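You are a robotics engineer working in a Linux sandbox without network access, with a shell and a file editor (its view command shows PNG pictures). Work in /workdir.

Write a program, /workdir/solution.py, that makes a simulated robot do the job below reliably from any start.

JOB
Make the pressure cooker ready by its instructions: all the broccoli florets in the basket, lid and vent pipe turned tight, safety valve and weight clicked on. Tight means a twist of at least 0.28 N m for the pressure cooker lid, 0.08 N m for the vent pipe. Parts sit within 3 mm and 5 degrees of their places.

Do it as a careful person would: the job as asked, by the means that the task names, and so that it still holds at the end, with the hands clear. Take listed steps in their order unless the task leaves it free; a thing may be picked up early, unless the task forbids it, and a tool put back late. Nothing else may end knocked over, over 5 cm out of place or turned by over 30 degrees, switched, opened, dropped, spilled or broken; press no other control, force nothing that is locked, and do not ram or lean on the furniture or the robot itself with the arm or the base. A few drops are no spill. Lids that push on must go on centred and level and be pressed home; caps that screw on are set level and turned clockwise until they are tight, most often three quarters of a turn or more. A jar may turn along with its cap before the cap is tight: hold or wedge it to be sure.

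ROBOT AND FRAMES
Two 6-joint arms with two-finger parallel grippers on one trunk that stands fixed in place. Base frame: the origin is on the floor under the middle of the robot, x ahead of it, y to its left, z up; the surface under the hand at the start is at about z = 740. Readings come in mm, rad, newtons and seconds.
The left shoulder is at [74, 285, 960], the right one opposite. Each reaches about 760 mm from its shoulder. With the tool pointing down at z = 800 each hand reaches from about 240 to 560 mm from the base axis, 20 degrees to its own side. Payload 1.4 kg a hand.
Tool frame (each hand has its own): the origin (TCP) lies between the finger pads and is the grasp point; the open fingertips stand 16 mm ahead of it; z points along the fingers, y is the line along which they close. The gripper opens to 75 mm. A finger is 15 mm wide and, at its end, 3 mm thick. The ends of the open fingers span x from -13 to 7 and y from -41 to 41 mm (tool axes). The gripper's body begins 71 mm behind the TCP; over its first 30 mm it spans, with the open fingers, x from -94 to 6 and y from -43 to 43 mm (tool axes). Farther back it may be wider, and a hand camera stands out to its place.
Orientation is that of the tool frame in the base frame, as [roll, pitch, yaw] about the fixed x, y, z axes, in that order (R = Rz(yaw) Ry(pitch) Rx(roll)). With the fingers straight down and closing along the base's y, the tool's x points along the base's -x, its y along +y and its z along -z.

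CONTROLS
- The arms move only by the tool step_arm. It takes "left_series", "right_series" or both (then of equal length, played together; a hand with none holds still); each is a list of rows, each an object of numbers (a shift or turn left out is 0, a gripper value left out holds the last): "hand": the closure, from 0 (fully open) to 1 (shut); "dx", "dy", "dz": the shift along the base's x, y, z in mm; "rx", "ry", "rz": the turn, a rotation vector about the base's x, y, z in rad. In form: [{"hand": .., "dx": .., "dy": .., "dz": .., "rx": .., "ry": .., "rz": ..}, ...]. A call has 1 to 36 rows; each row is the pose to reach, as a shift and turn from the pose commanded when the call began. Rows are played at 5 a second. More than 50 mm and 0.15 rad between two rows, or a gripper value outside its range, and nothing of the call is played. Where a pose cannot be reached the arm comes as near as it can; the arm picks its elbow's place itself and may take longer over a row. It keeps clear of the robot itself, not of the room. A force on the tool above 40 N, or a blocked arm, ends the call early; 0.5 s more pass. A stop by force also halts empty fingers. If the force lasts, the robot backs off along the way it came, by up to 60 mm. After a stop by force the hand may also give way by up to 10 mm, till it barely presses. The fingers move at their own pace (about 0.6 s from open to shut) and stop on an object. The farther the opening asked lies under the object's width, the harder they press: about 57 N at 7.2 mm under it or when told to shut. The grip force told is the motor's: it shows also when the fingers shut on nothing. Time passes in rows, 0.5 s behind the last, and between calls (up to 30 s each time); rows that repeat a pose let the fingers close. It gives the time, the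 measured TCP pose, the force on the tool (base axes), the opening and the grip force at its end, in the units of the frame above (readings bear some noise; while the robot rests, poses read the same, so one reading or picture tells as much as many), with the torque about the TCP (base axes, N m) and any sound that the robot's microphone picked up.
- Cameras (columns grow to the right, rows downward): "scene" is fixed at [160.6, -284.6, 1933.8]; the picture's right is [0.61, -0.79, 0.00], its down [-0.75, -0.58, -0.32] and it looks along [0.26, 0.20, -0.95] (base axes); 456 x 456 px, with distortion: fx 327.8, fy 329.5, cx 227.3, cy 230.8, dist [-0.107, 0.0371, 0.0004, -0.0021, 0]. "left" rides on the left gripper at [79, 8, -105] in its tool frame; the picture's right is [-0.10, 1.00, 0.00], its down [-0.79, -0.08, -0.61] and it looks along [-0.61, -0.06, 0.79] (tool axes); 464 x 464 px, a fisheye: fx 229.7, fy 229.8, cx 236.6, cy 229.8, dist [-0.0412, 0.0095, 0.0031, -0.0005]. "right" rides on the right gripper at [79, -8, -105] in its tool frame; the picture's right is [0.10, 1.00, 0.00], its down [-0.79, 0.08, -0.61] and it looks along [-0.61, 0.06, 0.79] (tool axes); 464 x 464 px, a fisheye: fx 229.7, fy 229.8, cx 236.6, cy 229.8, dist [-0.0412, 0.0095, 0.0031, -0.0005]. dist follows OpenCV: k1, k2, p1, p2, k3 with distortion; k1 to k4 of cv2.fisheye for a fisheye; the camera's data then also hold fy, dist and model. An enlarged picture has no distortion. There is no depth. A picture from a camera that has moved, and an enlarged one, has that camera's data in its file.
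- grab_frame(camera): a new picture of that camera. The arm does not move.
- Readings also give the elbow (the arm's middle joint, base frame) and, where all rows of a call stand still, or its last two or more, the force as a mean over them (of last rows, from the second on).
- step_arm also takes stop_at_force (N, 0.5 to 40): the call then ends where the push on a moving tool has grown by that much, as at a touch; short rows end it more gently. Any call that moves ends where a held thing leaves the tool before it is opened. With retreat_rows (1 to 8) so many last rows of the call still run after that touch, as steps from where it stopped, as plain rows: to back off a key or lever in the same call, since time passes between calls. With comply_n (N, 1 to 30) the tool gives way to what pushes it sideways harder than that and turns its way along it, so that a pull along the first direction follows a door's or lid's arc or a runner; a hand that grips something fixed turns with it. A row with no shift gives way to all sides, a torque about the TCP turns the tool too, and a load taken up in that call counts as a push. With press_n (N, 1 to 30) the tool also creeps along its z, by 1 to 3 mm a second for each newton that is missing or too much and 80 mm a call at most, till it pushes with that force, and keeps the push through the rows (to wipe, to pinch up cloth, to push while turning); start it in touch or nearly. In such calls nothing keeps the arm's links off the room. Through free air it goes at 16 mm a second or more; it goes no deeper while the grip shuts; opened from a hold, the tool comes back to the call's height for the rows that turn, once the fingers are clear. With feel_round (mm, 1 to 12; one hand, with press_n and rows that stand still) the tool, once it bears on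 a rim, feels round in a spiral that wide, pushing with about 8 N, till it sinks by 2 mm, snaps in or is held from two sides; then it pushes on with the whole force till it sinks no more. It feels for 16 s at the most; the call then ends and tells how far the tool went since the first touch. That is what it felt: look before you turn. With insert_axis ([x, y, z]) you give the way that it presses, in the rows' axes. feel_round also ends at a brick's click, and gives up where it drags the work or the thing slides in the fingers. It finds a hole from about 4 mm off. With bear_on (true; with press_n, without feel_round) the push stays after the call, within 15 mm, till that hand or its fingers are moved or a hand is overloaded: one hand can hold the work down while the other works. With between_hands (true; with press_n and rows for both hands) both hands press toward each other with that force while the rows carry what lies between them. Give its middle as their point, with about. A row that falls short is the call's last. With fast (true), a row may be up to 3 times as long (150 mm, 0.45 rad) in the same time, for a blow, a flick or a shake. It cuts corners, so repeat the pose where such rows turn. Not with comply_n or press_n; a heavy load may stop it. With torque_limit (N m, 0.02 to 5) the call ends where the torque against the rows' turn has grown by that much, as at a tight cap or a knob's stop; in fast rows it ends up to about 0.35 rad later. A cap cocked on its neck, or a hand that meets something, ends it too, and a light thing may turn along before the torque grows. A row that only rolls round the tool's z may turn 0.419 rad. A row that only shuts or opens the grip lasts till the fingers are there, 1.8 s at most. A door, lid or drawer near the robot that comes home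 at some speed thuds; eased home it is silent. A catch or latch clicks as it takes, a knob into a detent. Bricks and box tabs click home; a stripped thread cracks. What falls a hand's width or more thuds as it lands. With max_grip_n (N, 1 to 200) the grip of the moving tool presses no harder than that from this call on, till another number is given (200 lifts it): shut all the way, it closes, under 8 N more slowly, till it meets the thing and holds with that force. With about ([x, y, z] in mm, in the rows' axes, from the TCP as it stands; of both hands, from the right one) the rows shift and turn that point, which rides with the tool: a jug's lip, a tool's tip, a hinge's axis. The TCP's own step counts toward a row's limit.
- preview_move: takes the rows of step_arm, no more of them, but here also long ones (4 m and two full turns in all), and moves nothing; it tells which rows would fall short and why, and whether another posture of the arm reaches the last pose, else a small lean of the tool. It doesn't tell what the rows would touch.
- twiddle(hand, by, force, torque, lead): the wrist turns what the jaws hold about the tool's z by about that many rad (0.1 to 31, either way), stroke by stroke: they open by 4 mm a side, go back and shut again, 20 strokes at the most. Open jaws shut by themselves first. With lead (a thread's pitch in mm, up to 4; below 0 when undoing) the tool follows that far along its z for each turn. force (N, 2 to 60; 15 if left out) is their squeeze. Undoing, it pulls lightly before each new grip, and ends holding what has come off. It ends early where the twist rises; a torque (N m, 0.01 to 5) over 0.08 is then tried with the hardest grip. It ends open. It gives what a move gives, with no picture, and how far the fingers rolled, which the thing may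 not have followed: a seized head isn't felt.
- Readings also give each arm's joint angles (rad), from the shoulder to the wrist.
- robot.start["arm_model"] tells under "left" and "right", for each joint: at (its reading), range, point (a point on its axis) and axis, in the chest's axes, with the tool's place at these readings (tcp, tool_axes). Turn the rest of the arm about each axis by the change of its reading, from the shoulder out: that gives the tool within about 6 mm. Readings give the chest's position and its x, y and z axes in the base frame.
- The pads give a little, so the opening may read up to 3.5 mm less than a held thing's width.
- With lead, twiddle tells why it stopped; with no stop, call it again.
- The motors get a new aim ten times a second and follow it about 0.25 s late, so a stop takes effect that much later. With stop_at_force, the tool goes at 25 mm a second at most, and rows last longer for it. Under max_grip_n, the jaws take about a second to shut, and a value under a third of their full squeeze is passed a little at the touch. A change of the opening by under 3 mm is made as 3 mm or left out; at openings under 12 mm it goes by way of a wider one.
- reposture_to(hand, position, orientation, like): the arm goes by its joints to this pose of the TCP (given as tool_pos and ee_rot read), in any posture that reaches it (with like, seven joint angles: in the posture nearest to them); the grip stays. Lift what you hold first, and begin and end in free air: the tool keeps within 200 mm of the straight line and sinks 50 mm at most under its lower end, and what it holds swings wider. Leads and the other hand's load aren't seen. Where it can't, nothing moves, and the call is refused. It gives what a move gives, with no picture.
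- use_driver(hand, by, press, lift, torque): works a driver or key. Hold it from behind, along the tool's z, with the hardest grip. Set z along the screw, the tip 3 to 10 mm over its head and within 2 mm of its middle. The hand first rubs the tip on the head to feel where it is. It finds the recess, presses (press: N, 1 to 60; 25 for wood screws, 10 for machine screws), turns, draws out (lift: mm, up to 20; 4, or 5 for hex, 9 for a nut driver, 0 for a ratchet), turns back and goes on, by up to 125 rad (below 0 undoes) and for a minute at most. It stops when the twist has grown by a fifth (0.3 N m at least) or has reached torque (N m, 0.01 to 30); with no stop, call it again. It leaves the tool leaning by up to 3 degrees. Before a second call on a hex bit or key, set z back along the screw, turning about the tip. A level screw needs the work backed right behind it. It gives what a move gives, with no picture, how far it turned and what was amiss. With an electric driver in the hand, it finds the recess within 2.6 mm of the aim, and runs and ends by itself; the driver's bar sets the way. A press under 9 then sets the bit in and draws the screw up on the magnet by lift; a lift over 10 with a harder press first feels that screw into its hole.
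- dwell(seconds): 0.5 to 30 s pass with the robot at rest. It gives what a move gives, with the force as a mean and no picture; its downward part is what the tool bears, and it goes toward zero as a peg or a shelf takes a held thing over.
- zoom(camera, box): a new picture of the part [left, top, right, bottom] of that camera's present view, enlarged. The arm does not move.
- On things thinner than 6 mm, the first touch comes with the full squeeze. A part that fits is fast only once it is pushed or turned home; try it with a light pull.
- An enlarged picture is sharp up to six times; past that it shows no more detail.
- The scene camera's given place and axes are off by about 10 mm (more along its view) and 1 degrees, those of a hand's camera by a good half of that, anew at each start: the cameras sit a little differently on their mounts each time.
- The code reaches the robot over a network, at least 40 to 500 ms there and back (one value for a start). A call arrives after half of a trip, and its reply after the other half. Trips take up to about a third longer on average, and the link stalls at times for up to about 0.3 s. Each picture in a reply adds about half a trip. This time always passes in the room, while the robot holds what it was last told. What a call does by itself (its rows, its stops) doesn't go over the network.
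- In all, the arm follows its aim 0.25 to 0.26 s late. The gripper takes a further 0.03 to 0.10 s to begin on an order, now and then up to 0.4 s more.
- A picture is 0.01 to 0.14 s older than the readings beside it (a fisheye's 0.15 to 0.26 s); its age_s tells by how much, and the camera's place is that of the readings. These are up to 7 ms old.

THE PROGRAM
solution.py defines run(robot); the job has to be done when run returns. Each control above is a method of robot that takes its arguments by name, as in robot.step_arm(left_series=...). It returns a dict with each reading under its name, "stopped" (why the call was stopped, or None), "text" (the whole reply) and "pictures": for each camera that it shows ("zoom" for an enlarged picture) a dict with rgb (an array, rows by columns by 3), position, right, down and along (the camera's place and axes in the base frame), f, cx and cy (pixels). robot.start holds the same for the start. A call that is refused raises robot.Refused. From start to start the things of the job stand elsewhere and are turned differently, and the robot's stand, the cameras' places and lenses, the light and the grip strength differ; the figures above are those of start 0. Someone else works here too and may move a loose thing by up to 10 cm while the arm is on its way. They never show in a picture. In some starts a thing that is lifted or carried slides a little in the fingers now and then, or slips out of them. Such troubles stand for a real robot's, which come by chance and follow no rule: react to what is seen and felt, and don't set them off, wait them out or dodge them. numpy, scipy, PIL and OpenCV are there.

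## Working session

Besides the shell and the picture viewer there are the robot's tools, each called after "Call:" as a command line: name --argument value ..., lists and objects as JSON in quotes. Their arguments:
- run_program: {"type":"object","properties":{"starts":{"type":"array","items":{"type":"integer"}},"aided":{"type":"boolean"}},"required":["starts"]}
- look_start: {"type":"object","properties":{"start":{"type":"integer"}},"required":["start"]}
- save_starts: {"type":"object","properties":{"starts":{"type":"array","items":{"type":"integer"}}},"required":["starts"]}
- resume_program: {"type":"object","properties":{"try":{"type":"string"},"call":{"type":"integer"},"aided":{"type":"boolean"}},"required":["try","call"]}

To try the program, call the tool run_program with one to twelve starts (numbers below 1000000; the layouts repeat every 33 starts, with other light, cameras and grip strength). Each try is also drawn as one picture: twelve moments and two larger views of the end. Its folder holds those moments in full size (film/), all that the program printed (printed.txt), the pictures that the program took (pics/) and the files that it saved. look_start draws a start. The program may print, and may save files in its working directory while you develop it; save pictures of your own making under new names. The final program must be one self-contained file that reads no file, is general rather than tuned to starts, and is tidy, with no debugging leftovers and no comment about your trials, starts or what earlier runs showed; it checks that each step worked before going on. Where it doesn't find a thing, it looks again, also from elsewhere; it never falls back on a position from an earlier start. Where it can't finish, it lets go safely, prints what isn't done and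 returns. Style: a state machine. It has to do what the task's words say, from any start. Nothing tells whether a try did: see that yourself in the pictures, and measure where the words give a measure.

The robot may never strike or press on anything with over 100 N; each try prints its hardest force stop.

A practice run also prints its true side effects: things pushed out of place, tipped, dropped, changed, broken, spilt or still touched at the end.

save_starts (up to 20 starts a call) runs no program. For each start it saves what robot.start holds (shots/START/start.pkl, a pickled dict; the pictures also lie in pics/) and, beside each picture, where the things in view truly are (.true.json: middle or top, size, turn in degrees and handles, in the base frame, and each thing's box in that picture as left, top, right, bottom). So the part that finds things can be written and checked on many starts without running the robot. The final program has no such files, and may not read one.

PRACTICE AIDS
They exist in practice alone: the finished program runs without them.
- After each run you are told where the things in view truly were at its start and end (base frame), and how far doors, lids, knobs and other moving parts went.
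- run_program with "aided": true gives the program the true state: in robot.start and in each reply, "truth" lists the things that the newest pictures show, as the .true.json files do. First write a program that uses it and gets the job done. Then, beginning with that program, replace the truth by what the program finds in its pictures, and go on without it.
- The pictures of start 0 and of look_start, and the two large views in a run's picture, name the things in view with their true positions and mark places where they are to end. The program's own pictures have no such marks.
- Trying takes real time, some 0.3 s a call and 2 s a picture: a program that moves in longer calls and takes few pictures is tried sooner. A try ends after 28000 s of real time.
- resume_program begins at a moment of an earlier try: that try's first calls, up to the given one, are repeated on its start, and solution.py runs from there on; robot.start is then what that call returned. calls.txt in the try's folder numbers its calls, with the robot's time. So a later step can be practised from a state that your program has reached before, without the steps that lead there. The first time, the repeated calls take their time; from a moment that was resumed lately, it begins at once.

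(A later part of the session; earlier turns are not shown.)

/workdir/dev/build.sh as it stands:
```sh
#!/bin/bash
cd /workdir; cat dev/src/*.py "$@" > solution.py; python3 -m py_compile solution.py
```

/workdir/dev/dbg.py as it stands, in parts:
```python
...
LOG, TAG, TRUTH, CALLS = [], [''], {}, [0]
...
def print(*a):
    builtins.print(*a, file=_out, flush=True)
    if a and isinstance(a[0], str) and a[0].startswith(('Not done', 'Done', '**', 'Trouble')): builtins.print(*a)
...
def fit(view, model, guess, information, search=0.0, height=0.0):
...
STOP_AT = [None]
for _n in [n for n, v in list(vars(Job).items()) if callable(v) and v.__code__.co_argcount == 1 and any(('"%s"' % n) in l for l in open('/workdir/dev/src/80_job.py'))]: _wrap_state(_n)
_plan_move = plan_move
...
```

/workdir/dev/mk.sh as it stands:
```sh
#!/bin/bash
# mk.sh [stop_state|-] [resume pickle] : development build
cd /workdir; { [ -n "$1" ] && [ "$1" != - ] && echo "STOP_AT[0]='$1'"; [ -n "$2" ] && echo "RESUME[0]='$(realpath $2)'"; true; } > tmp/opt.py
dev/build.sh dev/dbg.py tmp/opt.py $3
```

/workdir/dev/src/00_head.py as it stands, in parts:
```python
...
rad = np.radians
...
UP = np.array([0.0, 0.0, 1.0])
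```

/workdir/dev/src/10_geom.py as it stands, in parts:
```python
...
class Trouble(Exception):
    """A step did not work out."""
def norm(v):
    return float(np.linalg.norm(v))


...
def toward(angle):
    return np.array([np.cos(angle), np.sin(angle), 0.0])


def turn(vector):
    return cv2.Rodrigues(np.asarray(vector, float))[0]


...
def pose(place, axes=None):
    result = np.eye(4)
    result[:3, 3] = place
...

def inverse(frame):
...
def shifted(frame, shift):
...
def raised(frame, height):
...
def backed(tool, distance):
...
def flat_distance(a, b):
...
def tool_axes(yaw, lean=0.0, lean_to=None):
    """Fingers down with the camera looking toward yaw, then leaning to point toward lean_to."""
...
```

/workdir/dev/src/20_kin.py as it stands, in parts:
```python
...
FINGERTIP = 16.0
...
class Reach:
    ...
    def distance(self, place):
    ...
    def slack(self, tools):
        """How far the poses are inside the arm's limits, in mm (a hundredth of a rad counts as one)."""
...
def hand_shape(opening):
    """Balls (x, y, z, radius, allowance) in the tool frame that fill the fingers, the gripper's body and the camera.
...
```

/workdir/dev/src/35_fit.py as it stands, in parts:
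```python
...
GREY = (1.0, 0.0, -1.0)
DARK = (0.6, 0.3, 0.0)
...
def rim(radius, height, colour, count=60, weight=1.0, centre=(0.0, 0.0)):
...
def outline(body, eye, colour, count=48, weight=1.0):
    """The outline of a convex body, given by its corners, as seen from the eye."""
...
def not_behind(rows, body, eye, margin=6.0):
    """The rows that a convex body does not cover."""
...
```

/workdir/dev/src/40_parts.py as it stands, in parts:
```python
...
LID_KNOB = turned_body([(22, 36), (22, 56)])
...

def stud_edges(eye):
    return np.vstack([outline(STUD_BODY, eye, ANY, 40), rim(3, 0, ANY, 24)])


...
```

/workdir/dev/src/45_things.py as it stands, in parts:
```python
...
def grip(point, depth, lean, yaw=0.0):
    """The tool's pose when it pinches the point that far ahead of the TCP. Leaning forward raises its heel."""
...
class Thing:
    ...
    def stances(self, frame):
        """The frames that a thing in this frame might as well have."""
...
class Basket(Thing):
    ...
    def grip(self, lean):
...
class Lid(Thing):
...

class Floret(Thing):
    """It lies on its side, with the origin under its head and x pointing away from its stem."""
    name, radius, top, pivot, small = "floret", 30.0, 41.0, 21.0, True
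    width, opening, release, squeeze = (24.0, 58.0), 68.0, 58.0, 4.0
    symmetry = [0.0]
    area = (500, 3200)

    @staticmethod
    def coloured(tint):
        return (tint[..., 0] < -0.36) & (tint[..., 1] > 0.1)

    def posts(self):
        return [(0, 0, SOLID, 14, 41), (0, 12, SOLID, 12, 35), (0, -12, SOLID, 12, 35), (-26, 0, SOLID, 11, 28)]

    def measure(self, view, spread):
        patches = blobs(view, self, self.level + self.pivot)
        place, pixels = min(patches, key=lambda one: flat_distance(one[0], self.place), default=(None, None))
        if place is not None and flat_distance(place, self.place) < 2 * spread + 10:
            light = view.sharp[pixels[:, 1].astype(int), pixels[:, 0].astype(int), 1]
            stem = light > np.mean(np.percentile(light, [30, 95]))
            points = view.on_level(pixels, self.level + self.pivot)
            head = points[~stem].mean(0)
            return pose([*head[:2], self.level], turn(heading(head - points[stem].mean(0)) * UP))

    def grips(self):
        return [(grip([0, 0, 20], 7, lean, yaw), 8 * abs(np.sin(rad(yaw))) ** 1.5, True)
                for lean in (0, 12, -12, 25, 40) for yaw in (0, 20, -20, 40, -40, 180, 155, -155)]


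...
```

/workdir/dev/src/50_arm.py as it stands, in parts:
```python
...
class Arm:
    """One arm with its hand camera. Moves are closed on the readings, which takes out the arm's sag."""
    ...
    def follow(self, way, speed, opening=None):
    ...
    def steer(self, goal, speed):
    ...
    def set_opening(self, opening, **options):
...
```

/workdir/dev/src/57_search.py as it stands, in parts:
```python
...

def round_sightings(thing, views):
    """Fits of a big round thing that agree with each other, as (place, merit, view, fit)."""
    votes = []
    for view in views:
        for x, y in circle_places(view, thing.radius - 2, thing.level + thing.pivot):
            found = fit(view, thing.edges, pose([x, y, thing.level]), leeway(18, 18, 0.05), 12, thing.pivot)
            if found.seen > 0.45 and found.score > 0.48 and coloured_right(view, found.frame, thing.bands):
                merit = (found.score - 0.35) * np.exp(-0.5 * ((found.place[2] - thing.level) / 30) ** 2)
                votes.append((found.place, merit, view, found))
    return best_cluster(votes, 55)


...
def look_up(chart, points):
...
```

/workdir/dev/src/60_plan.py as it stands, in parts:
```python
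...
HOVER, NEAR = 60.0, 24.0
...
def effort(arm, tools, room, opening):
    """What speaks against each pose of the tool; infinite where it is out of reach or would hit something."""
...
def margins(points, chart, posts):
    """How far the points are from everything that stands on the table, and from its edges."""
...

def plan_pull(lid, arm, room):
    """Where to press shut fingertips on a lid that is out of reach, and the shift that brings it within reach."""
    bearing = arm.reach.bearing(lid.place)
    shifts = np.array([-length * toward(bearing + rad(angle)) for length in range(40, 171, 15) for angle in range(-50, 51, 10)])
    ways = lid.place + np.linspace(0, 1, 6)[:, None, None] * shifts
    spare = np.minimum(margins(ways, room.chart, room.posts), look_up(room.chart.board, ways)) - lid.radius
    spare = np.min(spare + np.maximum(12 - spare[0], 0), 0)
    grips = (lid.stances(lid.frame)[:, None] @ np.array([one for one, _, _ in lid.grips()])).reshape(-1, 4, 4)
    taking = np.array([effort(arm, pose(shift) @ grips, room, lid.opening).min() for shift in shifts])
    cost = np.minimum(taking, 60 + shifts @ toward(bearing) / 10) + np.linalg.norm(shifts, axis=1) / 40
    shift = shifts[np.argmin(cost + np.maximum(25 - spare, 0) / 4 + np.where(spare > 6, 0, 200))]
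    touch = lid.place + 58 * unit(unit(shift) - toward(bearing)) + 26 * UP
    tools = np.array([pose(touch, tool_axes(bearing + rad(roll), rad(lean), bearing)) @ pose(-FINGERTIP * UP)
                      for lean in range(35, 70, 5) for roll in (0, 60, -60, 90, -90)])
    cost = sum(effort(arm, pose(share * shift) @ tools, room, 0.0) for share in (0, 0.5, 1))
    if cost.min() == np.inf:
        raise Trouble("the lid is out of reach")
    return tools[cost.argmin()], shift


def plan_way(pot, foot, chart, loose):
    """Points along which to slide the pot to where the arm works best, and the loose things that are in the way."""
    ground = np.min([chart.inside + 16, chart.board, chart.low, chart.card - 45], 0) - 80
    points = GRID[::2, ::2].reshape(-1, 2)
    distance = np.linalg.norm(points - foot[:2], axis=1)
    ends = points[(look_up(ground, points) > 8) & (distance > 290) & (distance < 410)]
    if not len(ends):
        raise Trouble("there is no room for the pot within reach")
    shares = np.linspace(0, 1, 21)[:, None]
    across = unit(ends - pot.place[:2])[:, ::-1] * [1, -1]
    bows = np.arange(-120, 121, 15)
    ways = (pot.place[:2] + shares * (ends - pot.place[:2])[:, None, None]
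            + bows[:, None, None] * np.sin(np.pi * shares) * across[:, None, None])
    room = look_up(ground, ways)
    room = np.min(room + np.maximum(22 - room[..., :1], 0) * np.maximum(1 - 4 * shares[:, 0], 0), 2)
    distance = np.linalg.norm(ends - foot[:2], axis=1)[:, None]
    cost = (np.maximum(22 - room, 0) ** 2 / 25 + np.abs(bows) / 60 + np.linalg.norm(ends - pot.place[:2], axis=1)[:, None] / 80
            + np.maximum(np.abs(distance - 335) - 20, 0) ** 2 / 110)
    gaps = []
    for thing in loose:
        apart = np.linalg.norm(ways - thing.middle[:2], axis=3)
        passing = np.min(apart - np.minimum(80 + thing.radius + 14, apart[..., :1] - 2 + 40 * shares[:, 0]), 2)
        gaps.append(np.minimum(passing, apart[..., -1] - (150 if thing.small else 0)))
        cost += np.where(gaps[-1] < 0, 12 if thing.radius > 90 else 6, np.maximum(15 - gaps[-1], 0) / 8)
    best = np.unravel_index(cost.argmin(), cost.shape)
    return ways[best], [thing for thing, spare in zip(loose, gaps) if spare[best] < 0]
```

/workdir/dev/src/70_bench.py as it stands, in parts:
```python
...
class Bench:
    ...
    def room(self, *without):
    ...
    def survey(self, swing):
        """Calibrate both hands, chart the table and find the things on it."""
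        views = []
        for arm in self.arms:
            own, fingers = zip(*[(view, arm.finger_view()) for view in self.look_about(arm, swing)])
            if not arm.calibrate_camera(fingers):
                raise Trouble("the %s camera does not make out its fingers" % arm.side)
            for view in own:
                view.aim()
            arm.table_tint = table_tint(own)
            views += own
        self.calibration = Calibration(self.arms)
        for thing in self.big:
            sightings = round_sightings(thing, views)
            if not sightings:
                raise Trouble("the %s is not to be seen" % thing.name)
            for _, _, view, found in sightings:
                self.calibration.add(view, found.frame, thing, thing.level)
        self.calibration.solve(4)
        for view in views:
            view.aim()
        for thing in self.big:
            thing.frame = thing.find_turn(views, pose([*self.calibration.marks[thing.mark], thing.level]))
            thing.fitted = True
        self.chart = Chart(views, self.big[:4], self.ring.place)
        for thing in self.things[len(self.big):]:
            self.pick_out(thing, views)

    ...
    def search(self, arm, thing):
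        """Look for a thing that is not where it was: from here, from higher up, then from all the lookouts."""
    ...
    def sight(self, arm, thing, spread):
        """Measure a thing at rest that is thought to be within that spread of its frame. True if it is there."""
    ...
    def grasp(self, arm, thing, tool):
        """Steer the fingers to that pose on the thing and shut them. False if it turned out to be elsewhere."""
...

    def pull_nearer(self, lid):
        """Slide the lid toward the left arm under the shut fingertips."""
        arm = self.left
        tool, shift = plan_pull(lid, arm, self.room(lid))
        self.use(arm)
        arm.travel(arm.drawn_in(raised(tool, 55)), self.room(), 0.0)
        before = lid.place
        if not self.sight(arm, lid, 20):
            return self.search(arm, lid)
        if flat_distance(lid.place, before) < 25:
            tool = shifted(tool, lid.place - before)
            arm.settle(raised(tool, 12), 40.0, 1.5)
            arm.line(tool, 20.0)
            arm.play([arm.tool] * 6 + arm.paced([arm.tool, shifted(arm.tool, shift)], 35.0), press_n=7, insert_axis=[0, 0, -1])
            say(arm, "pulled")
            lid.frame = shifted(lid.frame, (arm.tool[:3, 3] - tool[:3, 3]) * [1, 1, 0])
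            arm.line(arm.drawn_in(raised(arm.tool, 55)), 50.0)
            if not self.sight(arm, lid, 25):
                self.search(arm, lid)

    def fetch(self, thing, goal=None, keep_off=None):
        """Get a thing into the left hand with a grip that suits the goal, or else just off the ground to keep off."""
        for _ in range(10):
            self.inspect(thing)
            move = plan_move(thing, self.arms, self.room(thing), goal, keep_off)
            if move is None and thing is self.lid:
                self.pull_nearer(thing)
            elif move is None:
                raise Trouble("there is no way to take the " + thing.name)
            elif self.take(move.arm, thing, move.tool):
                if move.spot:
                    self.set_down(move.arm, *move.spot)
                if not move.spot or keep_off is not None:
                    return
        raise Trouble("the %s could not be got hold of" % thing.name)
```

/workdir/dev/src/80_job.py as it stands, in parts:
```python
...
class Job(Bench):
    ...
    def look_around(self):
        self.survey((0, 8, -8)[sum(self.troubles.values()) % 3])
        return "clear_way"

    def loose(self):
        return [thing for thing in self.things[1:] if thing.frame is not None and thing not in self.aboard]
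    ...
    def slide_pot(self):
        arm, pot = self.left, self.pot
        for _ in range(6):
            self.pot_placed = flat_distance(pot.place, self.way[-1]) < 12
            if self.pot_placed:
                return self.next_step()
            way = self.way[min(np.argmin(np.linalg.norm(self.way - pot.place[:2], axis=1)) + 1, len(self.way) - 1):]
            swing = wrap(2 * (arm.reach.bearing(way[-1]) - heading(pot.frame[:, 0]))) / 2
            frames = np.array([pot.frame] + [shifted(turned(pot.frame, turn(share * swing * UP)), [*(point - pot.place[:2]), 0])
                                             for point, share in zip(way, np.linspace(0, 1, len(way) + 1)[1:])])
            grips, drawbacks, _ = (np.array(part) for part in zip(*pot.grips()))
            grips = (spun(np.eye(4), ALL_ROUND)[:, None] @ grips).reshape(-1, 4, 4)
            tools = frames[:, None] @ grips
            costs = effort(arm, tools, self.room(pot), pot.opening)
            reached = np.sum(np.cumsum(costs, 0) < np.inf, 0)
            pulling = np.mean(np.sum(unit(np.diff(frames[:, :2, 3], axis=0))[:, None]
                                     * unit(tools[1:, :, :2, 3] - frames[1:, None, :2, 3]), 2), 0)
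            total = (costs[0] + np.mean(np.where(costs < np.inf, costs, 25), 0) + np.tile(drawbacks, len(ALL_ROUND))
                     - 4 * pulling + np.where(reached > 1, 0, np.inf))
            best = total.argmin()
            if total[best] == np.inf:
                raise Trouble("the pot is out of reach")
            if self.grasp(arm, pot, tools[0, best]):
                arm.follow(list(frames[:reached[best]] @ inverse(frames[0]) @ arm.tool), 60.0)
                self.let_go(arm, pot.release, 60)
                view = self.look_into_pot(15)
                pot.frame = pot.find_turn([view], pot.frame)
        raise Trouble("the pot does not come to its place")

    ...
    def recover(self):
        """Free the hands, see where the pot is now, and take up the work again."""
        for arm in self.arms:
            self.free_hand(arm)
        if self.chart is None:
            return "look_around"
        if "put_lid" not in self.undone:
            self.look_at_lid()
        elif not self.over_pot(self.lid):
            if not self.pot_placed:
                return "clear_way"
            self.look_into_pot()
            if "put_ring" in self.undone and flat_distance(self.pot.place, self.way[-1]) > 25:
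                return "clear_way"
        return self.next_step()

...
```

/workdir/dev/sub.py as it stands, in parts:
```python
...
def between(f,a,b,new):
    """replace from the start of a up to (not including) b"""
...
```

```bash
cd /workdir && cut -c1-200 runs/019_start11/debug.txt
```

```text
== look_around call 0 cpu 0
try 90 55 10 45 slack 27.40436823737889 clear [29.5]
   #20 lid s0.71 v0.88 at [806.5 477.2 742.4] tilt [ 0.5 -0.5] d [12.1 12.5  2.4] true [790.0, 476.0, 769.0] y52 t0 err [16.7  1.   2.4]
  sight True ([790.0, 476.0, 769.0], 52.0, 0)
   touch z 779.6 [751.3 461.8] F [-2.7 -1.3  2.8] T [40. 10. 10.] roll 87 open 0.0
   pressed z 779.2 [752.9 462.5] F [-3.8 -1.2  4.8] T [20. 10. 20.] roll 87 open 0.0
   pressed z 778.9 [754.  461.9] F [-3.6 -0.7  3.4] T [30. 10. 10.] roll 87 open 0.0
   pressed z 778.2 [755.5 462.8] F [-4.2 -1.5  4.6] T [ 20. -40. -10.] roll 87 open 0.0
   pressed z 778.6 [756.8 462.8] F [2.7 0.4 3.3] T [70. 10. 60.] roll 88 open 0.0
   pressed z 778.3 [759.2 463.7] F [-4.1 -1.4  4.4] T [ 50. -60.  30.] roll 88 open 0.0
   pressed z 778.0 [760.3 464.4] F [-1.7 -1.4  4.7] T [ 80. -70.  30.] roll 88 open 0.0
   pressed z 777.5 [760.8 464.2] F [-3.  -0.7  6.1] T [110. -50.   0.] roll 88 open 0.0
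   pressed z 777.1 [762.8 464.7] F [-3.2 -1.9  5.7] T [ 60. -70.  20.] roll 88 open 0.0
   pulled z 773.7 [743.5 460. ] F [3.6 1.2 2.5] T [  70. -100.   30.] roll 88 open 0.0
**  after 90 10 ([790.0, 476.0, 769.0], 52.0, 0)
   #23 lid s0.69 v0.86 at [806.4 474.3 740. ] tilt [ 0.5 -0.6] d [0.  0.1 0.5] true [789.0, 476.0, 769.0] y52 t0 err [17.6 -2.   0. ]
  sight True ([789.0, 476.0, 769.0], 52.0, 0)
try 90 55 20 45 slack 13.824190524898768 clear [29.4]
   #25 lid s0.63 v0.94 at [803.1 472.  743.9] tilt [ 0.3 -0.2] d [-3.4 -1.1  4. ] true [789.0, 476.0, 769.0] y52 t0 err [14.3 -4.1  3.9]
  sight True ([789.0, 476.0, 769.0], 52.0, 0)
   touch z 779.2 [747.7 460.1] F [-2.9 -0.4  1.1] T [ 10.  20. -10.] roll 87 open 0.0
   pressed z 778.5 [749.4 458.9] F [ 2.4  0.4 -0.6] T [  0.  30. -10.] roll 87 open 0.0
   pressed z 778.1 [750.7 460.1] F [-3.6 -0.6  1.5] T [ 30. -20.  20.] roll 87 open 0.0
   pressed z 777.8 [751.4 459.7] F [-2.2 -1.   3.2] T [  0. -20.  20.] roll 87 open 0.0
   pressed z 776.9 [752.  460.1] F [-4.3 -0.1  4.1] T [20.  0. 30.] roll 88 open 0.0
   pressed z 776.9 [753.5 461.1] F [-2.5 -1.6  3.6] T [ 30. -10.  10.] roll 88 open 0.0
   pressed z 776.3 [755.3 461.2] F [ 0.6 -0.6  4.3] T [ 30.   0. -10.] roll 88 open 0.0
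   pressed z 776.0 [756.2 461.7] F [-3.8 -1.7  5.7] T [ 80. -40.  80.] roll 88 open 0.0
   pressed z 776.2 [758.6 462. ] F [-2.8 -1.5  5.2] T [ 60. -60.  20.] roll 88 open 0.0
   pulled z 773.1 [738.4 456.9] F [3.  1.4 1.9] T [ 70. -60. -10.] roll 88 open 0.0
**  after 90 20 ([788.0, 476.0, 769.0], 52.0, 0)
   #28 lid s0.70 v0.89 at [805.4 471.7 738.8] tilt [ 0.3 -0.3] d [ 2.3  0.1 -4.2] true [788.0, 475.0, 769.0] y52 t0 err [17.5 -3.5 -1.2]
  sight True ([788.0, 475.0, 769.0], 52.0, 0)
try 0 48 12 45 slack -30.41867948587344 clear [22.]
try 0 45 20 45 slack -41.56890478777859 clear [30.1]
try -90 45 20 45 slack -11.4182285852213 clear [29.1]
```

```bash
cd /workdir; cat > tmp/ed.py <<'E'
import sys; sys.path.insert(0,'/workdir/dev'); from sub import *
sub('40_parts','def stud_edges(eye):','''def far_lid_edges(eye):
    return np.vstack([not_behind(rim(97.2, 14, GREY, 90), LID_KNOB, eye), outline(LID_KNOB, eye, DARK)])


def stud_edges(eye):''')
sub('45_things','class Floret(Thing):','''class FarLid(Lid):
    """The lid beyond the reach of a proper grip. The hand lies on its side and nips the near edge of the knob."""
    width, opening, release, squeeze = (17.0, 33.0), 36.0, 38.0, 12.0
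    edges = staticmethod(far_lid_edges)

    def grips(self):
        sideways = [tool_axes(rad(roll), rad(lean), 0.0) for lean in (58, 64, 70, 74) for roll in (-90, 90)]
        return [(pose([-13, 0, 30] + axes @ [0, np.sign(axes[2, 1]) * self.opening / 2, -FINGERTIP], axes), 0.0, False)
                for axes in sideways]


class Floret(Thing):''')
between('60_plan','def plan_pull(','def plan_way(','''def taking_effort(arm, thing, frame, room):
    grips = np.array([one for one, _, _ in thing.grips()])
    return effort(arm, thing.stances(frame)[:, None] @ grips, room, thing.opening).min()


def plan_pull(lid, arm, room):
    """Where to nip a lid that is out of reach, and the shift that brings it within reach."""
    bearing = arm.reach.bearing(lid.place)
    shifts = np.array([-length * toward(bearing + rad(angle)) for length in range(30, 161, 13) for angle in range(-40, 41, 10)])
    ways = lid.place + np.linspace(0, 1, 6)[:, None, None] * shifts
    spare = np.minimum(margins(ways, room.chart, room.posts), look_up(room.chart.board, ways)) - lid.radius
    spare = np.min(spare + np.maximum(12 - spare[0], 0), 0)
    taking = [min(taking_effort(arm, Lid(), shifted(lid.frame, shift + 15 * toward(bearing)), room), 60 + shift @ toward(bearing) / 8)
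              for shift in shifts]
    tools = pose(lid.place, turn(bearing * UP)) @ np.array([one for one, _, _ in lid.grips()])
    pulls = np.tile(tools, (3, len(shifts), 1, 1, 1))
    pulls[..., :3, 3] += np.array([0, 0.5, 1])[:, None, None, None] * shifts[:, None]
    clearance = arm.clearance(room, pulls, hand_shape(lid.opening)).min(0)
    cost = ((taking + np.linalg.norm(shifts, axis=1) / 40 + np.maximum(25 - spare, 0) / 4)[:, None]
            + np.maximum(25 - clearance, 0) / 3 + np.maximum(20 - arm.slack(tools), 0) / 2)
    cost[(spare[:, None] < 5) | (clearance < 3) | (arm.slack(tools) < -12)] = np.inf
    if cost.min() == np.inf:
        raise Trouble("the lid is out of reach")
    shift, index = np.unravel_index(cost.argmin(), cost.shape)
    return tools[index], shifts[shift]


''')
between('70_bench','    def pull_nearer(','    def fetch(','''    def pull_lid_nearer(self):
        arm, lid = self.left, FarLid()
        lid.frame = self.lid.frame
        tool, shift = plan_pull(lid, arm, self.room(self.lid))
        try:
            if self.grasp(arm, lid, tool):
                arm.steer(shifted(arm.tool, shift), 40.0)
                lid.frame, arm.held = arm.tool @ arm.hold, None
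                arm.set_opening(lid.release, max_grip_n=200)
                arm.steer(backed(arm.tool, NEAR), 40.0)
                arm.steer(raised(arm.tool, 70), 60.0)
                if not self.sight(arm, lid, 20):
                    self.search(arm, lid)
        finally:
            self.lid.frame, self.lid.mark = lid.frame, object()

''')
sub('70_bench','self.pull_nearer(thing)','self.pull_lid_nearer()')
sub('80_job','''        return "clear_way"

    def loose''','''        return "draw_lid"

    def draw_lid(self):
        """Pull a far lid within reach while the pot is not yet under the arm."""
        arm, lid = self.left, self.lid
        for _ in range(4):
            farther = shifted(lid.frame, 10 * toward(arm.reach.bearing(lid.place)))
            if arm.reach.distance(lid.place) < 640 or taking_effort(arm, lid, farther, self.room(lid)) < np.inf:
                return "clear_way"
            self.pull_lid_nearer()
        raise Trouble("the lid does not come within reach")

    def loose''')
sub('80_job','''            if not self.pot_placed:
                return "clear_way"''','''            if not self.pot_placed:
                return "clear_way" if self.way is not None or self.troubles["put_trivet"] > 3 else "draw_lid"''')
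sub('80_job','self.pot_placed = flat_distance(pot.place, self.way[-1]) < 12','self.pot_placed = flat_distance(pot.place, self.way[-1]) < 14 + 4 * attempt')
sub('80_job','''        for _ in range(6):
            self.pot_placed''','''        for attempt in range(7):
            self.pot_placed''')
sub('80_job','''                arm.follow(list(frames[:reached[best]] @ inverse(frames[0]) @ arm.tool), 60.0)
''','''                tools = frames[:reached[best]] @ inverse(frames[0]) @ arm.tool
                arm.follow(list(tools), 60.0)
                lag = (tools[-1] - arm.tool)[:3, 3] * [1, 1, 0]
                print("   lag", lag, arm.force)
                for sign in (1, -0.7):
                    arm.steer(shifted(arm.tool, sign * lag), 40.0)
                    print("   lag", (tools[-1] - arm.tool)[:3, 3], arm.force)
''')
sub('57_search','def round_sightings(thing, views):','def round_sightings(thing, views, others=()):')
sub('57_search','''    """Fits of a big round thing that agree with each other, as (place, merit, view, fit)."""''','''    """Fits of a big round thing, clear of the others, that agree with each other, as (place, merit, view, fit)."""''')
sub('57_search','''            found = fit(view, thing.edges, pose([x, y, thing.level])''','''            if any(flat_distance((x, y), other.place) < 0.6 * (thing.radius + other.radius) for other in others):
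                continue
            found = fit(view, thing.edges, pose([x, y, thing.level])''')
sub('70_bench','''            sightings = round_sightings(thing, views)
            if not sightings:
                return False''','''            others = [other for other in self.big[1:] if other.name != thing.name and other.frame is not None
                      and flat_distance(other.place, self.pot.place) > self.pot.radius]
            sightings = round_sightings(thing, views, others)
            if not sightings:
                return False''')
E
python3 tmp/ed.py && cat >> dev/dbg.py <<'E'
MOST_TROUBLES = 4
_call2 = Arm.call
def _capped(self, control, **a):
    if CALLS[0] > CAP[0]: print('** call cap'); raise SystemExit
    return _call2(self, control, **a)
CAP = [1000]
Arm.call = _capped
E
dev/mk.sh put_trivet && echo ok
```

```text
ok
```

Call:
run_program --starts '[11,2,6,1]' --aided true

```text
start 11: the program ran to its end; ended at 167 s after 88 calls; force stops 0; side effects: none; picture: runs/020_start11/film.png
truly, at the start (base frame, mm): pressure cooker pot middle [620.0, 60.0, 797.0], turned -90.0 degrees; steamer trivet middle [554.0, 275.0, 752.0], turned -93.0 degrees; steamer basket middle [474.0, -146.0, 777.0], turned -90.0 degrees; broccoli floret middle [430.0, 135.0, 768.0], turned -90.0 degrees; broccoli floret middle [430.0, 60.0, 769.0], turned -90.0 degrees; broccoli floret middle [430.0, -15.0, 768.0], turned -90.0 degrees; sealing ring middle [653.0, -333.0, 759.0], turned -84.0 degrees; pressure cooker lid middle [790.0, 476.0, 769.0], turned 52.0 degrees; safety valve middle [513.0, 461.0, 750.0], turned 28.0 degrees; vent pipe middle [445.0, -260.0, 748.0], turned 116.0 degrees; pressure weight middle [456.0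, -341.0, 756.0], turned -167.0 degrees; valve holder middle [460.0, 410.0, 744.0], turned -90.0 degrees
truly, at the end (base frame, mm): pressure cooker pot middle [620.0, 60.0, 797.0], turned -90.0 degrees; steamer trivet middle [554.0, 275.0, 752.0], turned -93.0 degrees; steamer basket middle [474.0, -146.0, 777.0], turned -90.0 degrees; broccoli floret middle [430.0, 135.0, 768.0], turned -90.0 degrees; broccoli floret middle [430.0, 60.0, 769.0], turned -90.0 degrees; broccoli floret middle [430.0, -15.0, 768.0], turned -90.0 degrees; sealing ring middle [653.0, -333.0, 759.0], turned -84.0 degrees; pressure cooker lid middle [722.0, 468.0, 769.0], turned 51.0 degrees; vent pipe middle [445.0, -260.0, 748.0], turned 116.0 degrees; pressure weight middle [456.0, -341.0, 756.0], turned -167.0 degrees; valve holder middle [460.0, 410.0, 744.0], turned -90.0 degrees
Trouble: the left arm was stopped: stopped in row 5 (left hand): the held thing left the tool; the commanded pose is now the measured one.
Trouble: the left arm was stopped: stopped in row 6 (left hand): the held thing left the tool; the commanded pose is now the measured one.
Trouble: the left arm was stopped: stopped in row 5 (left hand): the held thing left the tool; the commanded pose is now the measured one.
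Trouble: the left arm was stopped: stopped in row 6 (left hand): the held thing left the tool; the commanded pose is now the measured one.
Not done: trivet in the pot, basket on the trivet, florets in the basket, sealing ring on the pot, lid on the pot, lid turned tight, vent pipe turned tight, safety valve clicked on, weight clicked on

start 2: the program ran to its end; ended at 135 s after 81 calls; force stops 0; side effects: none; picture: runs/020_start2/film.png
truly, at the start (base frame, mm): pressure cooker pot middle [629.0, 102.0, 797.0], turned -87.0 degrees; steamer trivet middle [443.0, 353.0, 752.0], turned -79.0 degrees; steamer basket middle [404.0, -78.0, 777.0], turned -93.0 degrees; broccoli floret middle [380.0, 235.0, 768.0], turned -90.0 degrees; broccoli floret middle [380.0, 160.0, 769.0], turned -90.0 degrees; broccoli floret middle [380.0, 85.0, 768.0], turned -90.0 degrees; sealing ring middle [628.0, -197.0, 759.0], turned -92.0 degrees; pressure cooker lid middle [745.0, 379.0, 769.0], turned -98.0 degrees; safety valve middle [362.0, 582.0, 750.0], turned -175.0 degrees; vent pipe middle [361.0, -196.0, 748.0], turned -21.0 degrees; pressure weight middle [448.0, -274.0, 756.0], turned 107.0 degrees; valve holder middle [410.0, 510.0, 744.0], turned -90.0 degrees; cream prep board middle [385.0, 160.0, 744.0], turned -90.0 degrees
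truly, at the end (base frame, mm): pressure cooker pot middle [629.0, 102.0, 797.0], turned -87.0 degrees; steamer trivet middle [443.0, 353.0, 752.0], turned -79.0 degrees; steamer basket middle [404.0, -78.0, 777.0], turned -93.0 degrees; broccoli floret middle [380.0, 235.0, 768.0], turned -90.0 degrees; broccoli floret middle [380.0, 160.0, 769.0], turned -90.0 degrees; broccoli floret middle [380.0, 85.0, 768.0], turned -90.0 degrees; sealing ring middle [628.0, -197.0, 759.0], turned -92.0 degrees; pressure cooker lid middle [745.0, 379.0, 769.0], turned -99.0 degrees; safety valve middle [362.0, 582.0, 750.0], turned -175.0 degrees; vent pipe middle [361.0, -196.0, 748.0], turned -21.0 degrees; pressure weight middle [448.0, -274.0, 756.0], turned 107.0 degrees; valve holder middle [410.0, 510.0, 744.0], turned -90.0 degrees; cream prep board middle [385.0, 160.0, 744.0], turned -90.0 degrees
Trouble: the left arm was stopped: stopped in row 6 (left hand): the held thing left the tool; the commanded pose is now the measured one.
Trouble: the left arm was stopped: stopped in row 5 (left hand): the held thing left the tool; the commanded pose is now the measured one.
Trouble: the left arm was stopped: stopped in row 5 (left hand): the held thing left the tool; the commanded pose is now the measured one.
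Trouble: the left arm was stopped: stopped in row 5 (left hand): the held thing left the tool; the commanded pose is now the measured one.
Not done: trivet in the pot, basket on the trivet, florets in the basket, sealing ring on the pot, lid on the pot, lid turned tight, vent pipe turned tight, safety valve clicked on, weight clicked on

start 6: the program ran to its end; ended at 127 s after 82 calls; force stops 0; side effects: none; picture: runs/020_start6/film.png
truly, at the start (base frame, mm): pressure cooker pot middle [626.0, 8.0, 797.0], turned -95.0 degrees; steamer trivet middle [469.0, 339.0, 752.0], turned -180.0 degrees; steamer basket middle [435.0, -90.0, 777.0], turned -90.0 degrees; broccoli floret middle [379.0, 182.0, 768.0], turned -76.0 degrees; broccoli floret middle [398.0, 109.0, 769.0], turned -76.0 degrees; broccoli floret middle [416.0, 37.0, 768.0], turned -76.0 degrees; sealing ring middle [567.0, -273.0, 759.0], turned -105.0 degrees; pressure cooker lid middle [754.0, 295.0, 769.0], turned -107.0 degrees; safety valve middle [580.0, 349.0, 750.0], turned 143.0 degrees; vent pipe middle [390.0, -226.0, 748.0], turned 68.0 degrees; pressure weight middle [419.0, -361.0, 756.0], turned 45.0 degrees; cream prep board middle [402.0, 111.0, 744.0], turned -76.0 degrees; long drying board middle [567.0, -273.0, 747.0], turned -105.0 degrees; valve holder middle [410.0, 460.0, 744.0], turned -90.0 degrees
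truly, at the end (base frame, mm): pressure cooker pot middle [626.0, 8.0, 797.0], turned -95.0 degrees; steamer trivet middle [469.0, 339.0, 752.0], turned -180.0 degrees; steamer basket middle [435.0, -90.0, 777.0], turned -90.0 degrees; broccoli floret middle [379.0, 182.0, 768.0], turned -76.0 degrees; broccoli floret middle [398.0, 109.0, 769.0], turned -76.0 degrees; broccoli floret middle [416.0, 37.0, 768.0], turned -76.0 degrees; sealing ring middle [567.0, -273.0, 759.0], turned -105.0 degrees; pressure cooker lid middle [760.0, 296.0, 769.0], turned -107.0 degrees; safety valve middle [580.0, 349.0, 750.0], turned 143.0 degrees; vent pipe middle [390.0, -226.0, 748.0], turned 68.0 degrees; pressure weight middle [419.0, -361.0, 756.0], turned 45.0 degrees; valve holder middle [410.0, 460.0, 744.0], turned -90.0 degrees; long drying board middle [567.0, -273.0, 747.0], turned -105.0 degrees
Trouble: the left arm was stopped: stopped in row 5 (left hand): the held thing left the tool; the commanded pose is now the measured one.
Trouble: the left arm was stopped: stopped in row 5 (left hand): the held thing left the tool; the commanded pose is now the measured one.
Trouble: the left arm was stopped: stopped in row 5 (left hand): the held thing left the tool; the commanded pose is now the measured one.
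Trouble: the left arm was stopped: stopped in row 5 (left hand): the held thing left the tool; the commanded pose is now the measured one.
Not done: trivet in the pot, basket on the trivet, florets in the basket, sealing ring on the pot, lid on the pot, lid turned tight, vent pipe turned tight, safety valve clicked on, weight clicked on

start 1: the program ran to its end; ended at 147 s after 82 calls; force stops 0; side effects: none; picture: runs/020_start1/film.png
truly, at the start (base frame, mm): pressure cooker pot middle [620.0, 10.0, 797.0], turned -90.0 degrees; steamer trivet middle [479.0, 215.0, 752.0], turned -69.0 degrees; steamer basket middle [485.0, -190.0, 777.0], turned -90.0 degrees; broccoli floret middle [430.0, 85.0, 768.0], turned -90.0 degrees; broccoli floret middle [430.0, 10.0, 769.0], turned -90.0 degrees; broccoli floret middle [423.0, -71.0, 768.0], turned -18.0 degrees; sealing ring middle [658.0, -318.0, 759.0], turned -89.0 degrees; pressure cooker lid middle [740.0, 280.0, 769.0], turned -162.0 degrees; safety valve middle [466.0, 430.0, 750.0], turned -24.0 degrees; vent pipe middle [486.0, -396.0, 748.0], turned 150.0 degrees; pressure weight middle [431.0, -359.0, 756.0], turned -26.0 degrees; valve holder middle [460.0, 360.0, 744.0], turned -90.0 degrees; cream prep board middle [435.0, 10.0, 744.0], turned -90.0 degrees
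truly, at the end (base frame, mm): pressure cooker pot middle [620.0, 10.0, 797.0], turned -90.0 degrees; steamer trivet middle [479.0, 215.0, 752.0], turned -69.0 degrees; steamer basket middle [485.0, -190.0, 777.0], turned -90.0 degrees; broccoli floret middle [430.0, 85.0, 768.0], turned -90.0 degrees; broccoli floret middle [430.0, 10.0, 769.0], turned -90.0 degrees; broccoli floret middle [423.0, -71.0, 768.0], turned -18.0 degrees; sealing ring middle [658.0, -318.0, 759.0], turned -89.0 degrees; pressure cooker lid middle [743.0, 277.0, 769.0], turned -161.0 degrees; safety valve middle [466.0, 430.0, 750.0], turned -24.0 degrees; vent pipe middle [486.0, -396.0, 748.0], turned 150.0 degrees; pressure weight middle [431.0, -359.0, 756.0], turned -26.0 degrees; valve holder middle [460.0, 360.0, 744.0], turned -90.0 degrees
Trouble: the left arm was stopped: stopped in row 5 (left hand): the held thing left the tool; the commanded pose is now the measured one.
Trouble: the left arm was stopped: stopped in row 5 (left hand): the held thing left the tool; the commanded pose is now the measured one.
Trouble: the left arm was stopped: stopped in row 5 (left hand): the held thing left the tool; the commanded pose is now the measured one.
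Trouble: the left arm was stopped: stopped in row 5 (left hand): the held thing left the tool; the commanded pose is now the measured one.
Not done: trivet in the pot, basket on the trivet, florets in the basket, sealing ring on the pot, lid on the pot, lid turned tight, vent pipe turned tight, safety valve clicked on, weight clicked on
```

```bash
cd /workdir; for s in 11 2 6 1; do echo "--- $s"; grep -v -e '#.* trivet' -e '#.* valve' runs/020_start$s/debug.txt | cut -c1-170; done
```

```text
--- 11
== look_around call 0 cpu 0
== draw_lid call 32 cpu 10
   #20 far_lid s0.47 v0.84 at [753.  472.9 738.5] tilt [ 0.3 -1.1] d [-40.6   8.8  -1.5] 
   #21 far_lid s0.62 v0.90 at [746.8 472.7 741.3] tilt [ 0.2 -0.5] d [-5.9  0.8  1.7] 
   #22 far_lid s0.60 v0.86 at [746.8 471.9 740.8] tilt [ 0.2 -0.3] d [ 0.2 -0.5 -0.1] 
   shut 28.4 force 14.8 moved [ 1.2 -0.4  1.7] F [-3.4 -1.2  1.3]
   !! stopped left stopped in row 5 (left hand): the held thing left the tool; the commanded pose is now the measured one
Trouble: the left arm was stopped: stopped in row 5 (left hand): the held thing left the tool; the commanded pose is now the measured one.
== recover call 47 cpu 10
== draw_lid call 49 cpu 10
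   #23 far_lid s0.63 v0.91 at [746.8 468.6 741.5] tilt [ 0.2 -0.3] d [ 0.1 -3.   1. ] 
   #24 far_lid s0.60 v0.85 at [746.2 471.  740.9] tilt [ 0.2 -0.3] d [-0.6  2.5 -0.3] 
   shut 28.0 force 14.2 moved [1.2 0.7 1. ] F [-0.6  0.1  0.5]
   !! stopped left stopped in row 6 (left hand): the held thing left the tool; the commanded pose is now the measured one
Trouble: the left arm was stopped: stopped in row 6 (left hand): the held thing left the tool; the commanded pose is now the measured one.
== recover call 60 cpu 11
== draw_lid call 62 cpu 11
   #25 far_lid s0.63 v0.90 at [744.1 466.  740.2] tilt [ 0.2 -0.2] d [-2.1 -4.5 -0.5] 
   #26 far_lid s0.60 v0.85 at [743.5 469.8 740.6] tilt [ 0.2 -0.3] d [-0.6  3.9  0.4] 
   shut 28.0 force 13.8 moved [0.4 1.  1. ] F [-1.1 -0.8  1.5]
   !! stopped left stopped in row 5 (left hand): the held thing left the tool; the commanded pose is now the measured one
Trouble: the left arm was stopped: stopped in row 5 (left hand): the held thing left the tool; the commanded pose is now the measured one.
== recover call 72 cpu 12
== draw_lid call 74 cpu 12
   #27 far_lid s0.62 v0.90 at [743.8 466.7 740.1] tilt [ 0.2 -0.2] d [ 0.3 -2.8 -0.5] 
   #28 far_lid s0.60 v0.87 at [743.5 468.  740.2] tilt [ 0.1 -0.1] d [-0.3  1.5  0.1] 
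   shut 28.0 force 15.3 moved [-0.   0.5  0.9] F [-3.5 -0.5  0.8]
   !! stopped left stopped in row 6 (left hand): the held thing left the tool; the commanded pose is now the measured one
Trouble: the left arm was stopped: stopped in row 6 (left hand): the held thing left the tool; the commanded pose is now the measured one.
== finish call 85 cpu 12
Not done: trivet in the pot, basket on the trivet, florets in the basket, sealing ring on the pot, lid on the pot, lid turned tight, vent pipe turned tight, safety valve 
--- 2
== look_around call 0 cpu 0
== draw_lid call 32 cpu 11
   #20 far_lid s0.58 v0.91 at [750.9 378.7 743.8] tilt [-0.2  0.2] d [ 6.4 -6.1  3.8] 
   #21 far_lid s0.57 v0.87 at [751.2 377.  742.5] tilt [-0.3  0.4] d [ 0.3 -1.3  1.1] 
   shut 28.1 force 15.2 moved [1.  0.2 1.9] F [-0.6  0.1  0.9]
   !! stopped left stopped in row 6 (left hand): the held thing left the tool; the commanded pose is now the measured one
Trouble: the left arm was stopped: stopped in row 6 (left hand): the held thing left the tool; the commanded pose is now the measured one.
== recover call 43 cpu 11
== draw_lid call 45 cpu 11
   #22 far_lid s0.58 v0.91 at [749.2 378.2 740.9] tilt [0.  0.4] d [-2.1  1.2 -0.2] 
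   #23 far_lid s0.57 v0.88 at [748.5 380.9 740.5] tilt [-0.   0.3] d [-0.8  2.5 -0.2] 
   shut 28.6 force 13.4 moved [1.  0.7 2.3] F [-1.8 -0.6  2.4]
   !! stopped left stopped in row 5 (left hand): the held thing left the tool; the commanded pose is now the measured one
Trouble: the left arm was stopped: stopped in row 5 (left hand): the held thing left the tool; the commanded pose is now the measured one.
== recover call 54 cpu 12
== draw_lid call 56 cpu 12
   #24 far_lid s0.59 v0.91 at [750.8 378.  740.4] tilt [0.3 0.3] d [ 2.4 -2.8 -0.1] 
   #25 far_lid s0.57 v0.88 at [751.1 377.9 740.2] tilt [0.1 0.2] d [ 0.2 -0.2 -0.1] 
   shut 28.6 force 13.0 moved [1.6 0.3 2.2] F [-1.7 -1.   2.1]
   !! stopped left stopped in row 5 (left hand): the held thing left the tool; the commanded pose is now the measured one
Trouble: the left arm was stopped: stopped in row 5 (left hand): the held thing left the tool; the commanded pose is now the measured one.
== recover call 65 cpu 12
== draw_lid call 67 cpu 12
   #26 far_lid s0.59 v0.91 at [751.3 378.7 740.6] tilt [0.3 0.2] d [0.2 0.7 0.4] 
   #27 far_lid s0.58 v0.88 at [750.9 381.3 740.1] tilt [-0.   0.3] d [-0.5  2.5 -0.4] 
   shut 28.4 force 14.4 moved [ 1.  -0.2  1.5] F [-3.9 -0.7  0.9]
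   !! stopped left stopped in row 5 (left hand): the held thing left the tool; the commanded pose is now the measured one
Trouble: the left arm was stopped: stopped in row 5 (left hand): the held thing left the tool; the commanded pose is now the measured one.
== finish call 78 cpu 13
Not done: trivet in the pot, basket on the trivet, florets in the basket, sealing ring on the pot, lid on the pot, lid turned tight, vent pipe turned tight, safety valve 
--- 6
== look_around call 0 cpu 0
== draw_lid call 32 cpu 10
   #20 far_lid s0.61 v0.91 at [759.9 295.2 744.1] tilt [0.1 0.4] d [10.7 -3.8  4.1] 
   #21 far_lid s0.59 v0.85 at [759.7 294.8 743. ] tilt [0.4 0.4] d [-0.4 -0.1  1.3] 
   shut 28.5 force 12.9 moved [2.  0.1 2.6] F [-4.2  0.3  0.4]
   !! stopped left stopped in row 5 (left hand): the held thing left the tool; the commanded pose is now the measured one
Trouble: the left arm was stopped: stopped in row 5 (left hand): the held thing left the tool; the commanded pose is now the measured one.
== recover call 44 cpu 10
== draw_lid call 46 cpu 10
   #22 far_lid s0.62 v0.91 at [763.9 294.6 741.1] tilt [0.3 0.4] d [ 4.  -0.1 -0.4] 
   #23 far_lid s0.58 v0.86 at [764.3 295.5 741.5] tilt [0.2 0.4] d [0.2 0.8 0.7] 
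   shut 28.1 force 13.4 moved [1.1 0.7 2. ] F [ 1.5 -0.5  1.4]
   !! stopped left stopped in row 5 (left hand): the held thing left the tool; the commanded pose is now the measured one
Trouble: the left arm was stopped: stopped in row 5 (left hand): the held thing left the tool; the commanded pose is now the measured one.
== recover call 55 cpu 11
== draw_lid call 57 cpu 11
   #24 far_lid s0.61 v0.91 at [766.4 292.9 740.4] tilt [0.2 0.6] d [ 1.9 -2.6 -0.8] 
   #25 far_lid s0.57 v0.84 at [766.6 295.3 741.8] tilt [-0.   0.4] d [0.  2.2 1.5] 
   shut 28.5 force 13.5 moved [1.6 0.6 2.1] F [ 0.3 -1.1  0.5]
   !! stopped left stopped in row 5 (left hand): the held thing left the tool; the commanded pose is now the measured one
Trouble: the left arm was stopped: stopped in row 5 (left hand): the held thing left the tool; the commanded pose is now the measured one.
== recover call 67 cpu 12
== draw_lid call 69 cpu 12
   #26 far_lid s0.60 v0.91 at [767.2 297.5 740.9] tilt [0.2 0.4] d [ 0.5  2.3 -0.6] 
   #27 far_lid s0.58 v0.85 at [767.1 297.6 741.2] tilt [0.3 0.3] d [-0.2  0.1  0.3] 
   shut 28.5 force 13.5 moved [0.5 0.1 2.1] F [ 0.2 -0.7  1.3]
   !! stopped left stopped in row 5 (left hand): the held thing left the tool; the commanded pose is now the measured one
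Trouble: the left arm was stopped: stopped in row 5 (left hand): the held thing left the tool; the commanded pose is now the measured one.
== finish call 79 cpu 12
Not done: trivet in the pot, basket on the trivet, florets in the basket, sealing ring on the pot, lid on the pot, lid turned tight, vent pipe turned tight, safety valve 
--- 1
== look_around call 0 cpu 0
== draw_lid call 32 cpu 10
   #20 far_lid s0.62 v0.91 at [752.4 269.6 738.2] tilt [0.3 0.7] d [12.9 -5.  -1.8] 
   #21 far_lid s0.60 v0.85 at [752.1 269.3 740.6] tilt [0.  0.4] d [-0.6 -0.9  1.1] 
   shut 28.3 force 13.2 moved [ 1.3 -0.7  2.1] F [-3.9 -0.3  2.3]
   !! stopped left stopped in row 5 (left hand): the held thing left the tool; the commanded pose is now the measured one
Trouble: the left arm was stopped: stopped in row 5 (left hand): the held thing left the tool; the commanded pose is now the measured one.
== recover call 43 cpu 11
== draw_lid call 45 cpu 11
   #22 far_lid s0.62 v0.91 at [756.5 269.9 740. ] tilt [0.3 0.5] d [ 4.2  0.2 -0.3] 
   #23 far_lid s0.59 v0.85 at [756.  268.9 740.4] tilt [0.2 0.1] d [-0.7 -1.2  0.4] 
   shut 28.3 force 12.7 moved [1.6 0.3 1.9] F [-1.3  0.4  1.6]
   !! stopped left stopped in row 5 (left hand): the held thing left the tool; the commanded pose is now the measured one
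Trouble: the left arm was stopped: stopped in row 5 (left hand): the held thing left the tool; the commanded pose is now the measured one.
== recover call 55 cpu 11
== draw_lid call 57 cpu 11
   #24 far_lid s0.62 v0.91 at [756.5 267.3 740.4] tilt [0.3 0.2] d [ 0.4 -1.7  0.2] 
   #25 far_lid s0.61 v0.86 at [756.5 268.2 740.1] tilt [0.1 0.2] d [-0.1  0.8 -0.2] 
   shut 28.3 force 11.1 moved [0.9 0.1 1.9] F [-4.1 -0.8  2.3]
   !! stopped left stopped in row 5 (left hand): the held thing left the tool; the commanded pose is now the measured one
Trouble: the left arm was stopped: stopped in row 5 (left hand): the held thing left the tool; the commanded pose is now the measured one.
== recover call 67 cpu 12
== draw_lid call 69 cpu 12
   #26 far_lid s0.62 v0.91 at [757.2 264.9 740.2] tilt [0.2 0.4] d [ 0.7 -3.3  0.1] 
   #27 far_lid s0.60 v0.86 at [757.1 265.5 740.3] tilt [-0.   0.2] d [-0.2  0.5  0.1] 
   shut 28.3 force 13.0 moved [ 1.  -0.2  1.8] F [-2.1  1.   3. ]
   !! stopped left stopped in row 5 (left hand): the held thing left the tool; the commanded pose is now the measured one
Trouble: the left arm was stopped: stopped in row 5 (left hand): the held thing left the tool; the commanded pose is now the measured one.
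== finish call 79 cpu 13
Not done: trivet in the pot, basket on the trivet, florets in the basket, sealing ring on the pot, lid on the pot, lid turned tight, vent pipe turned tight, safety valve 
```

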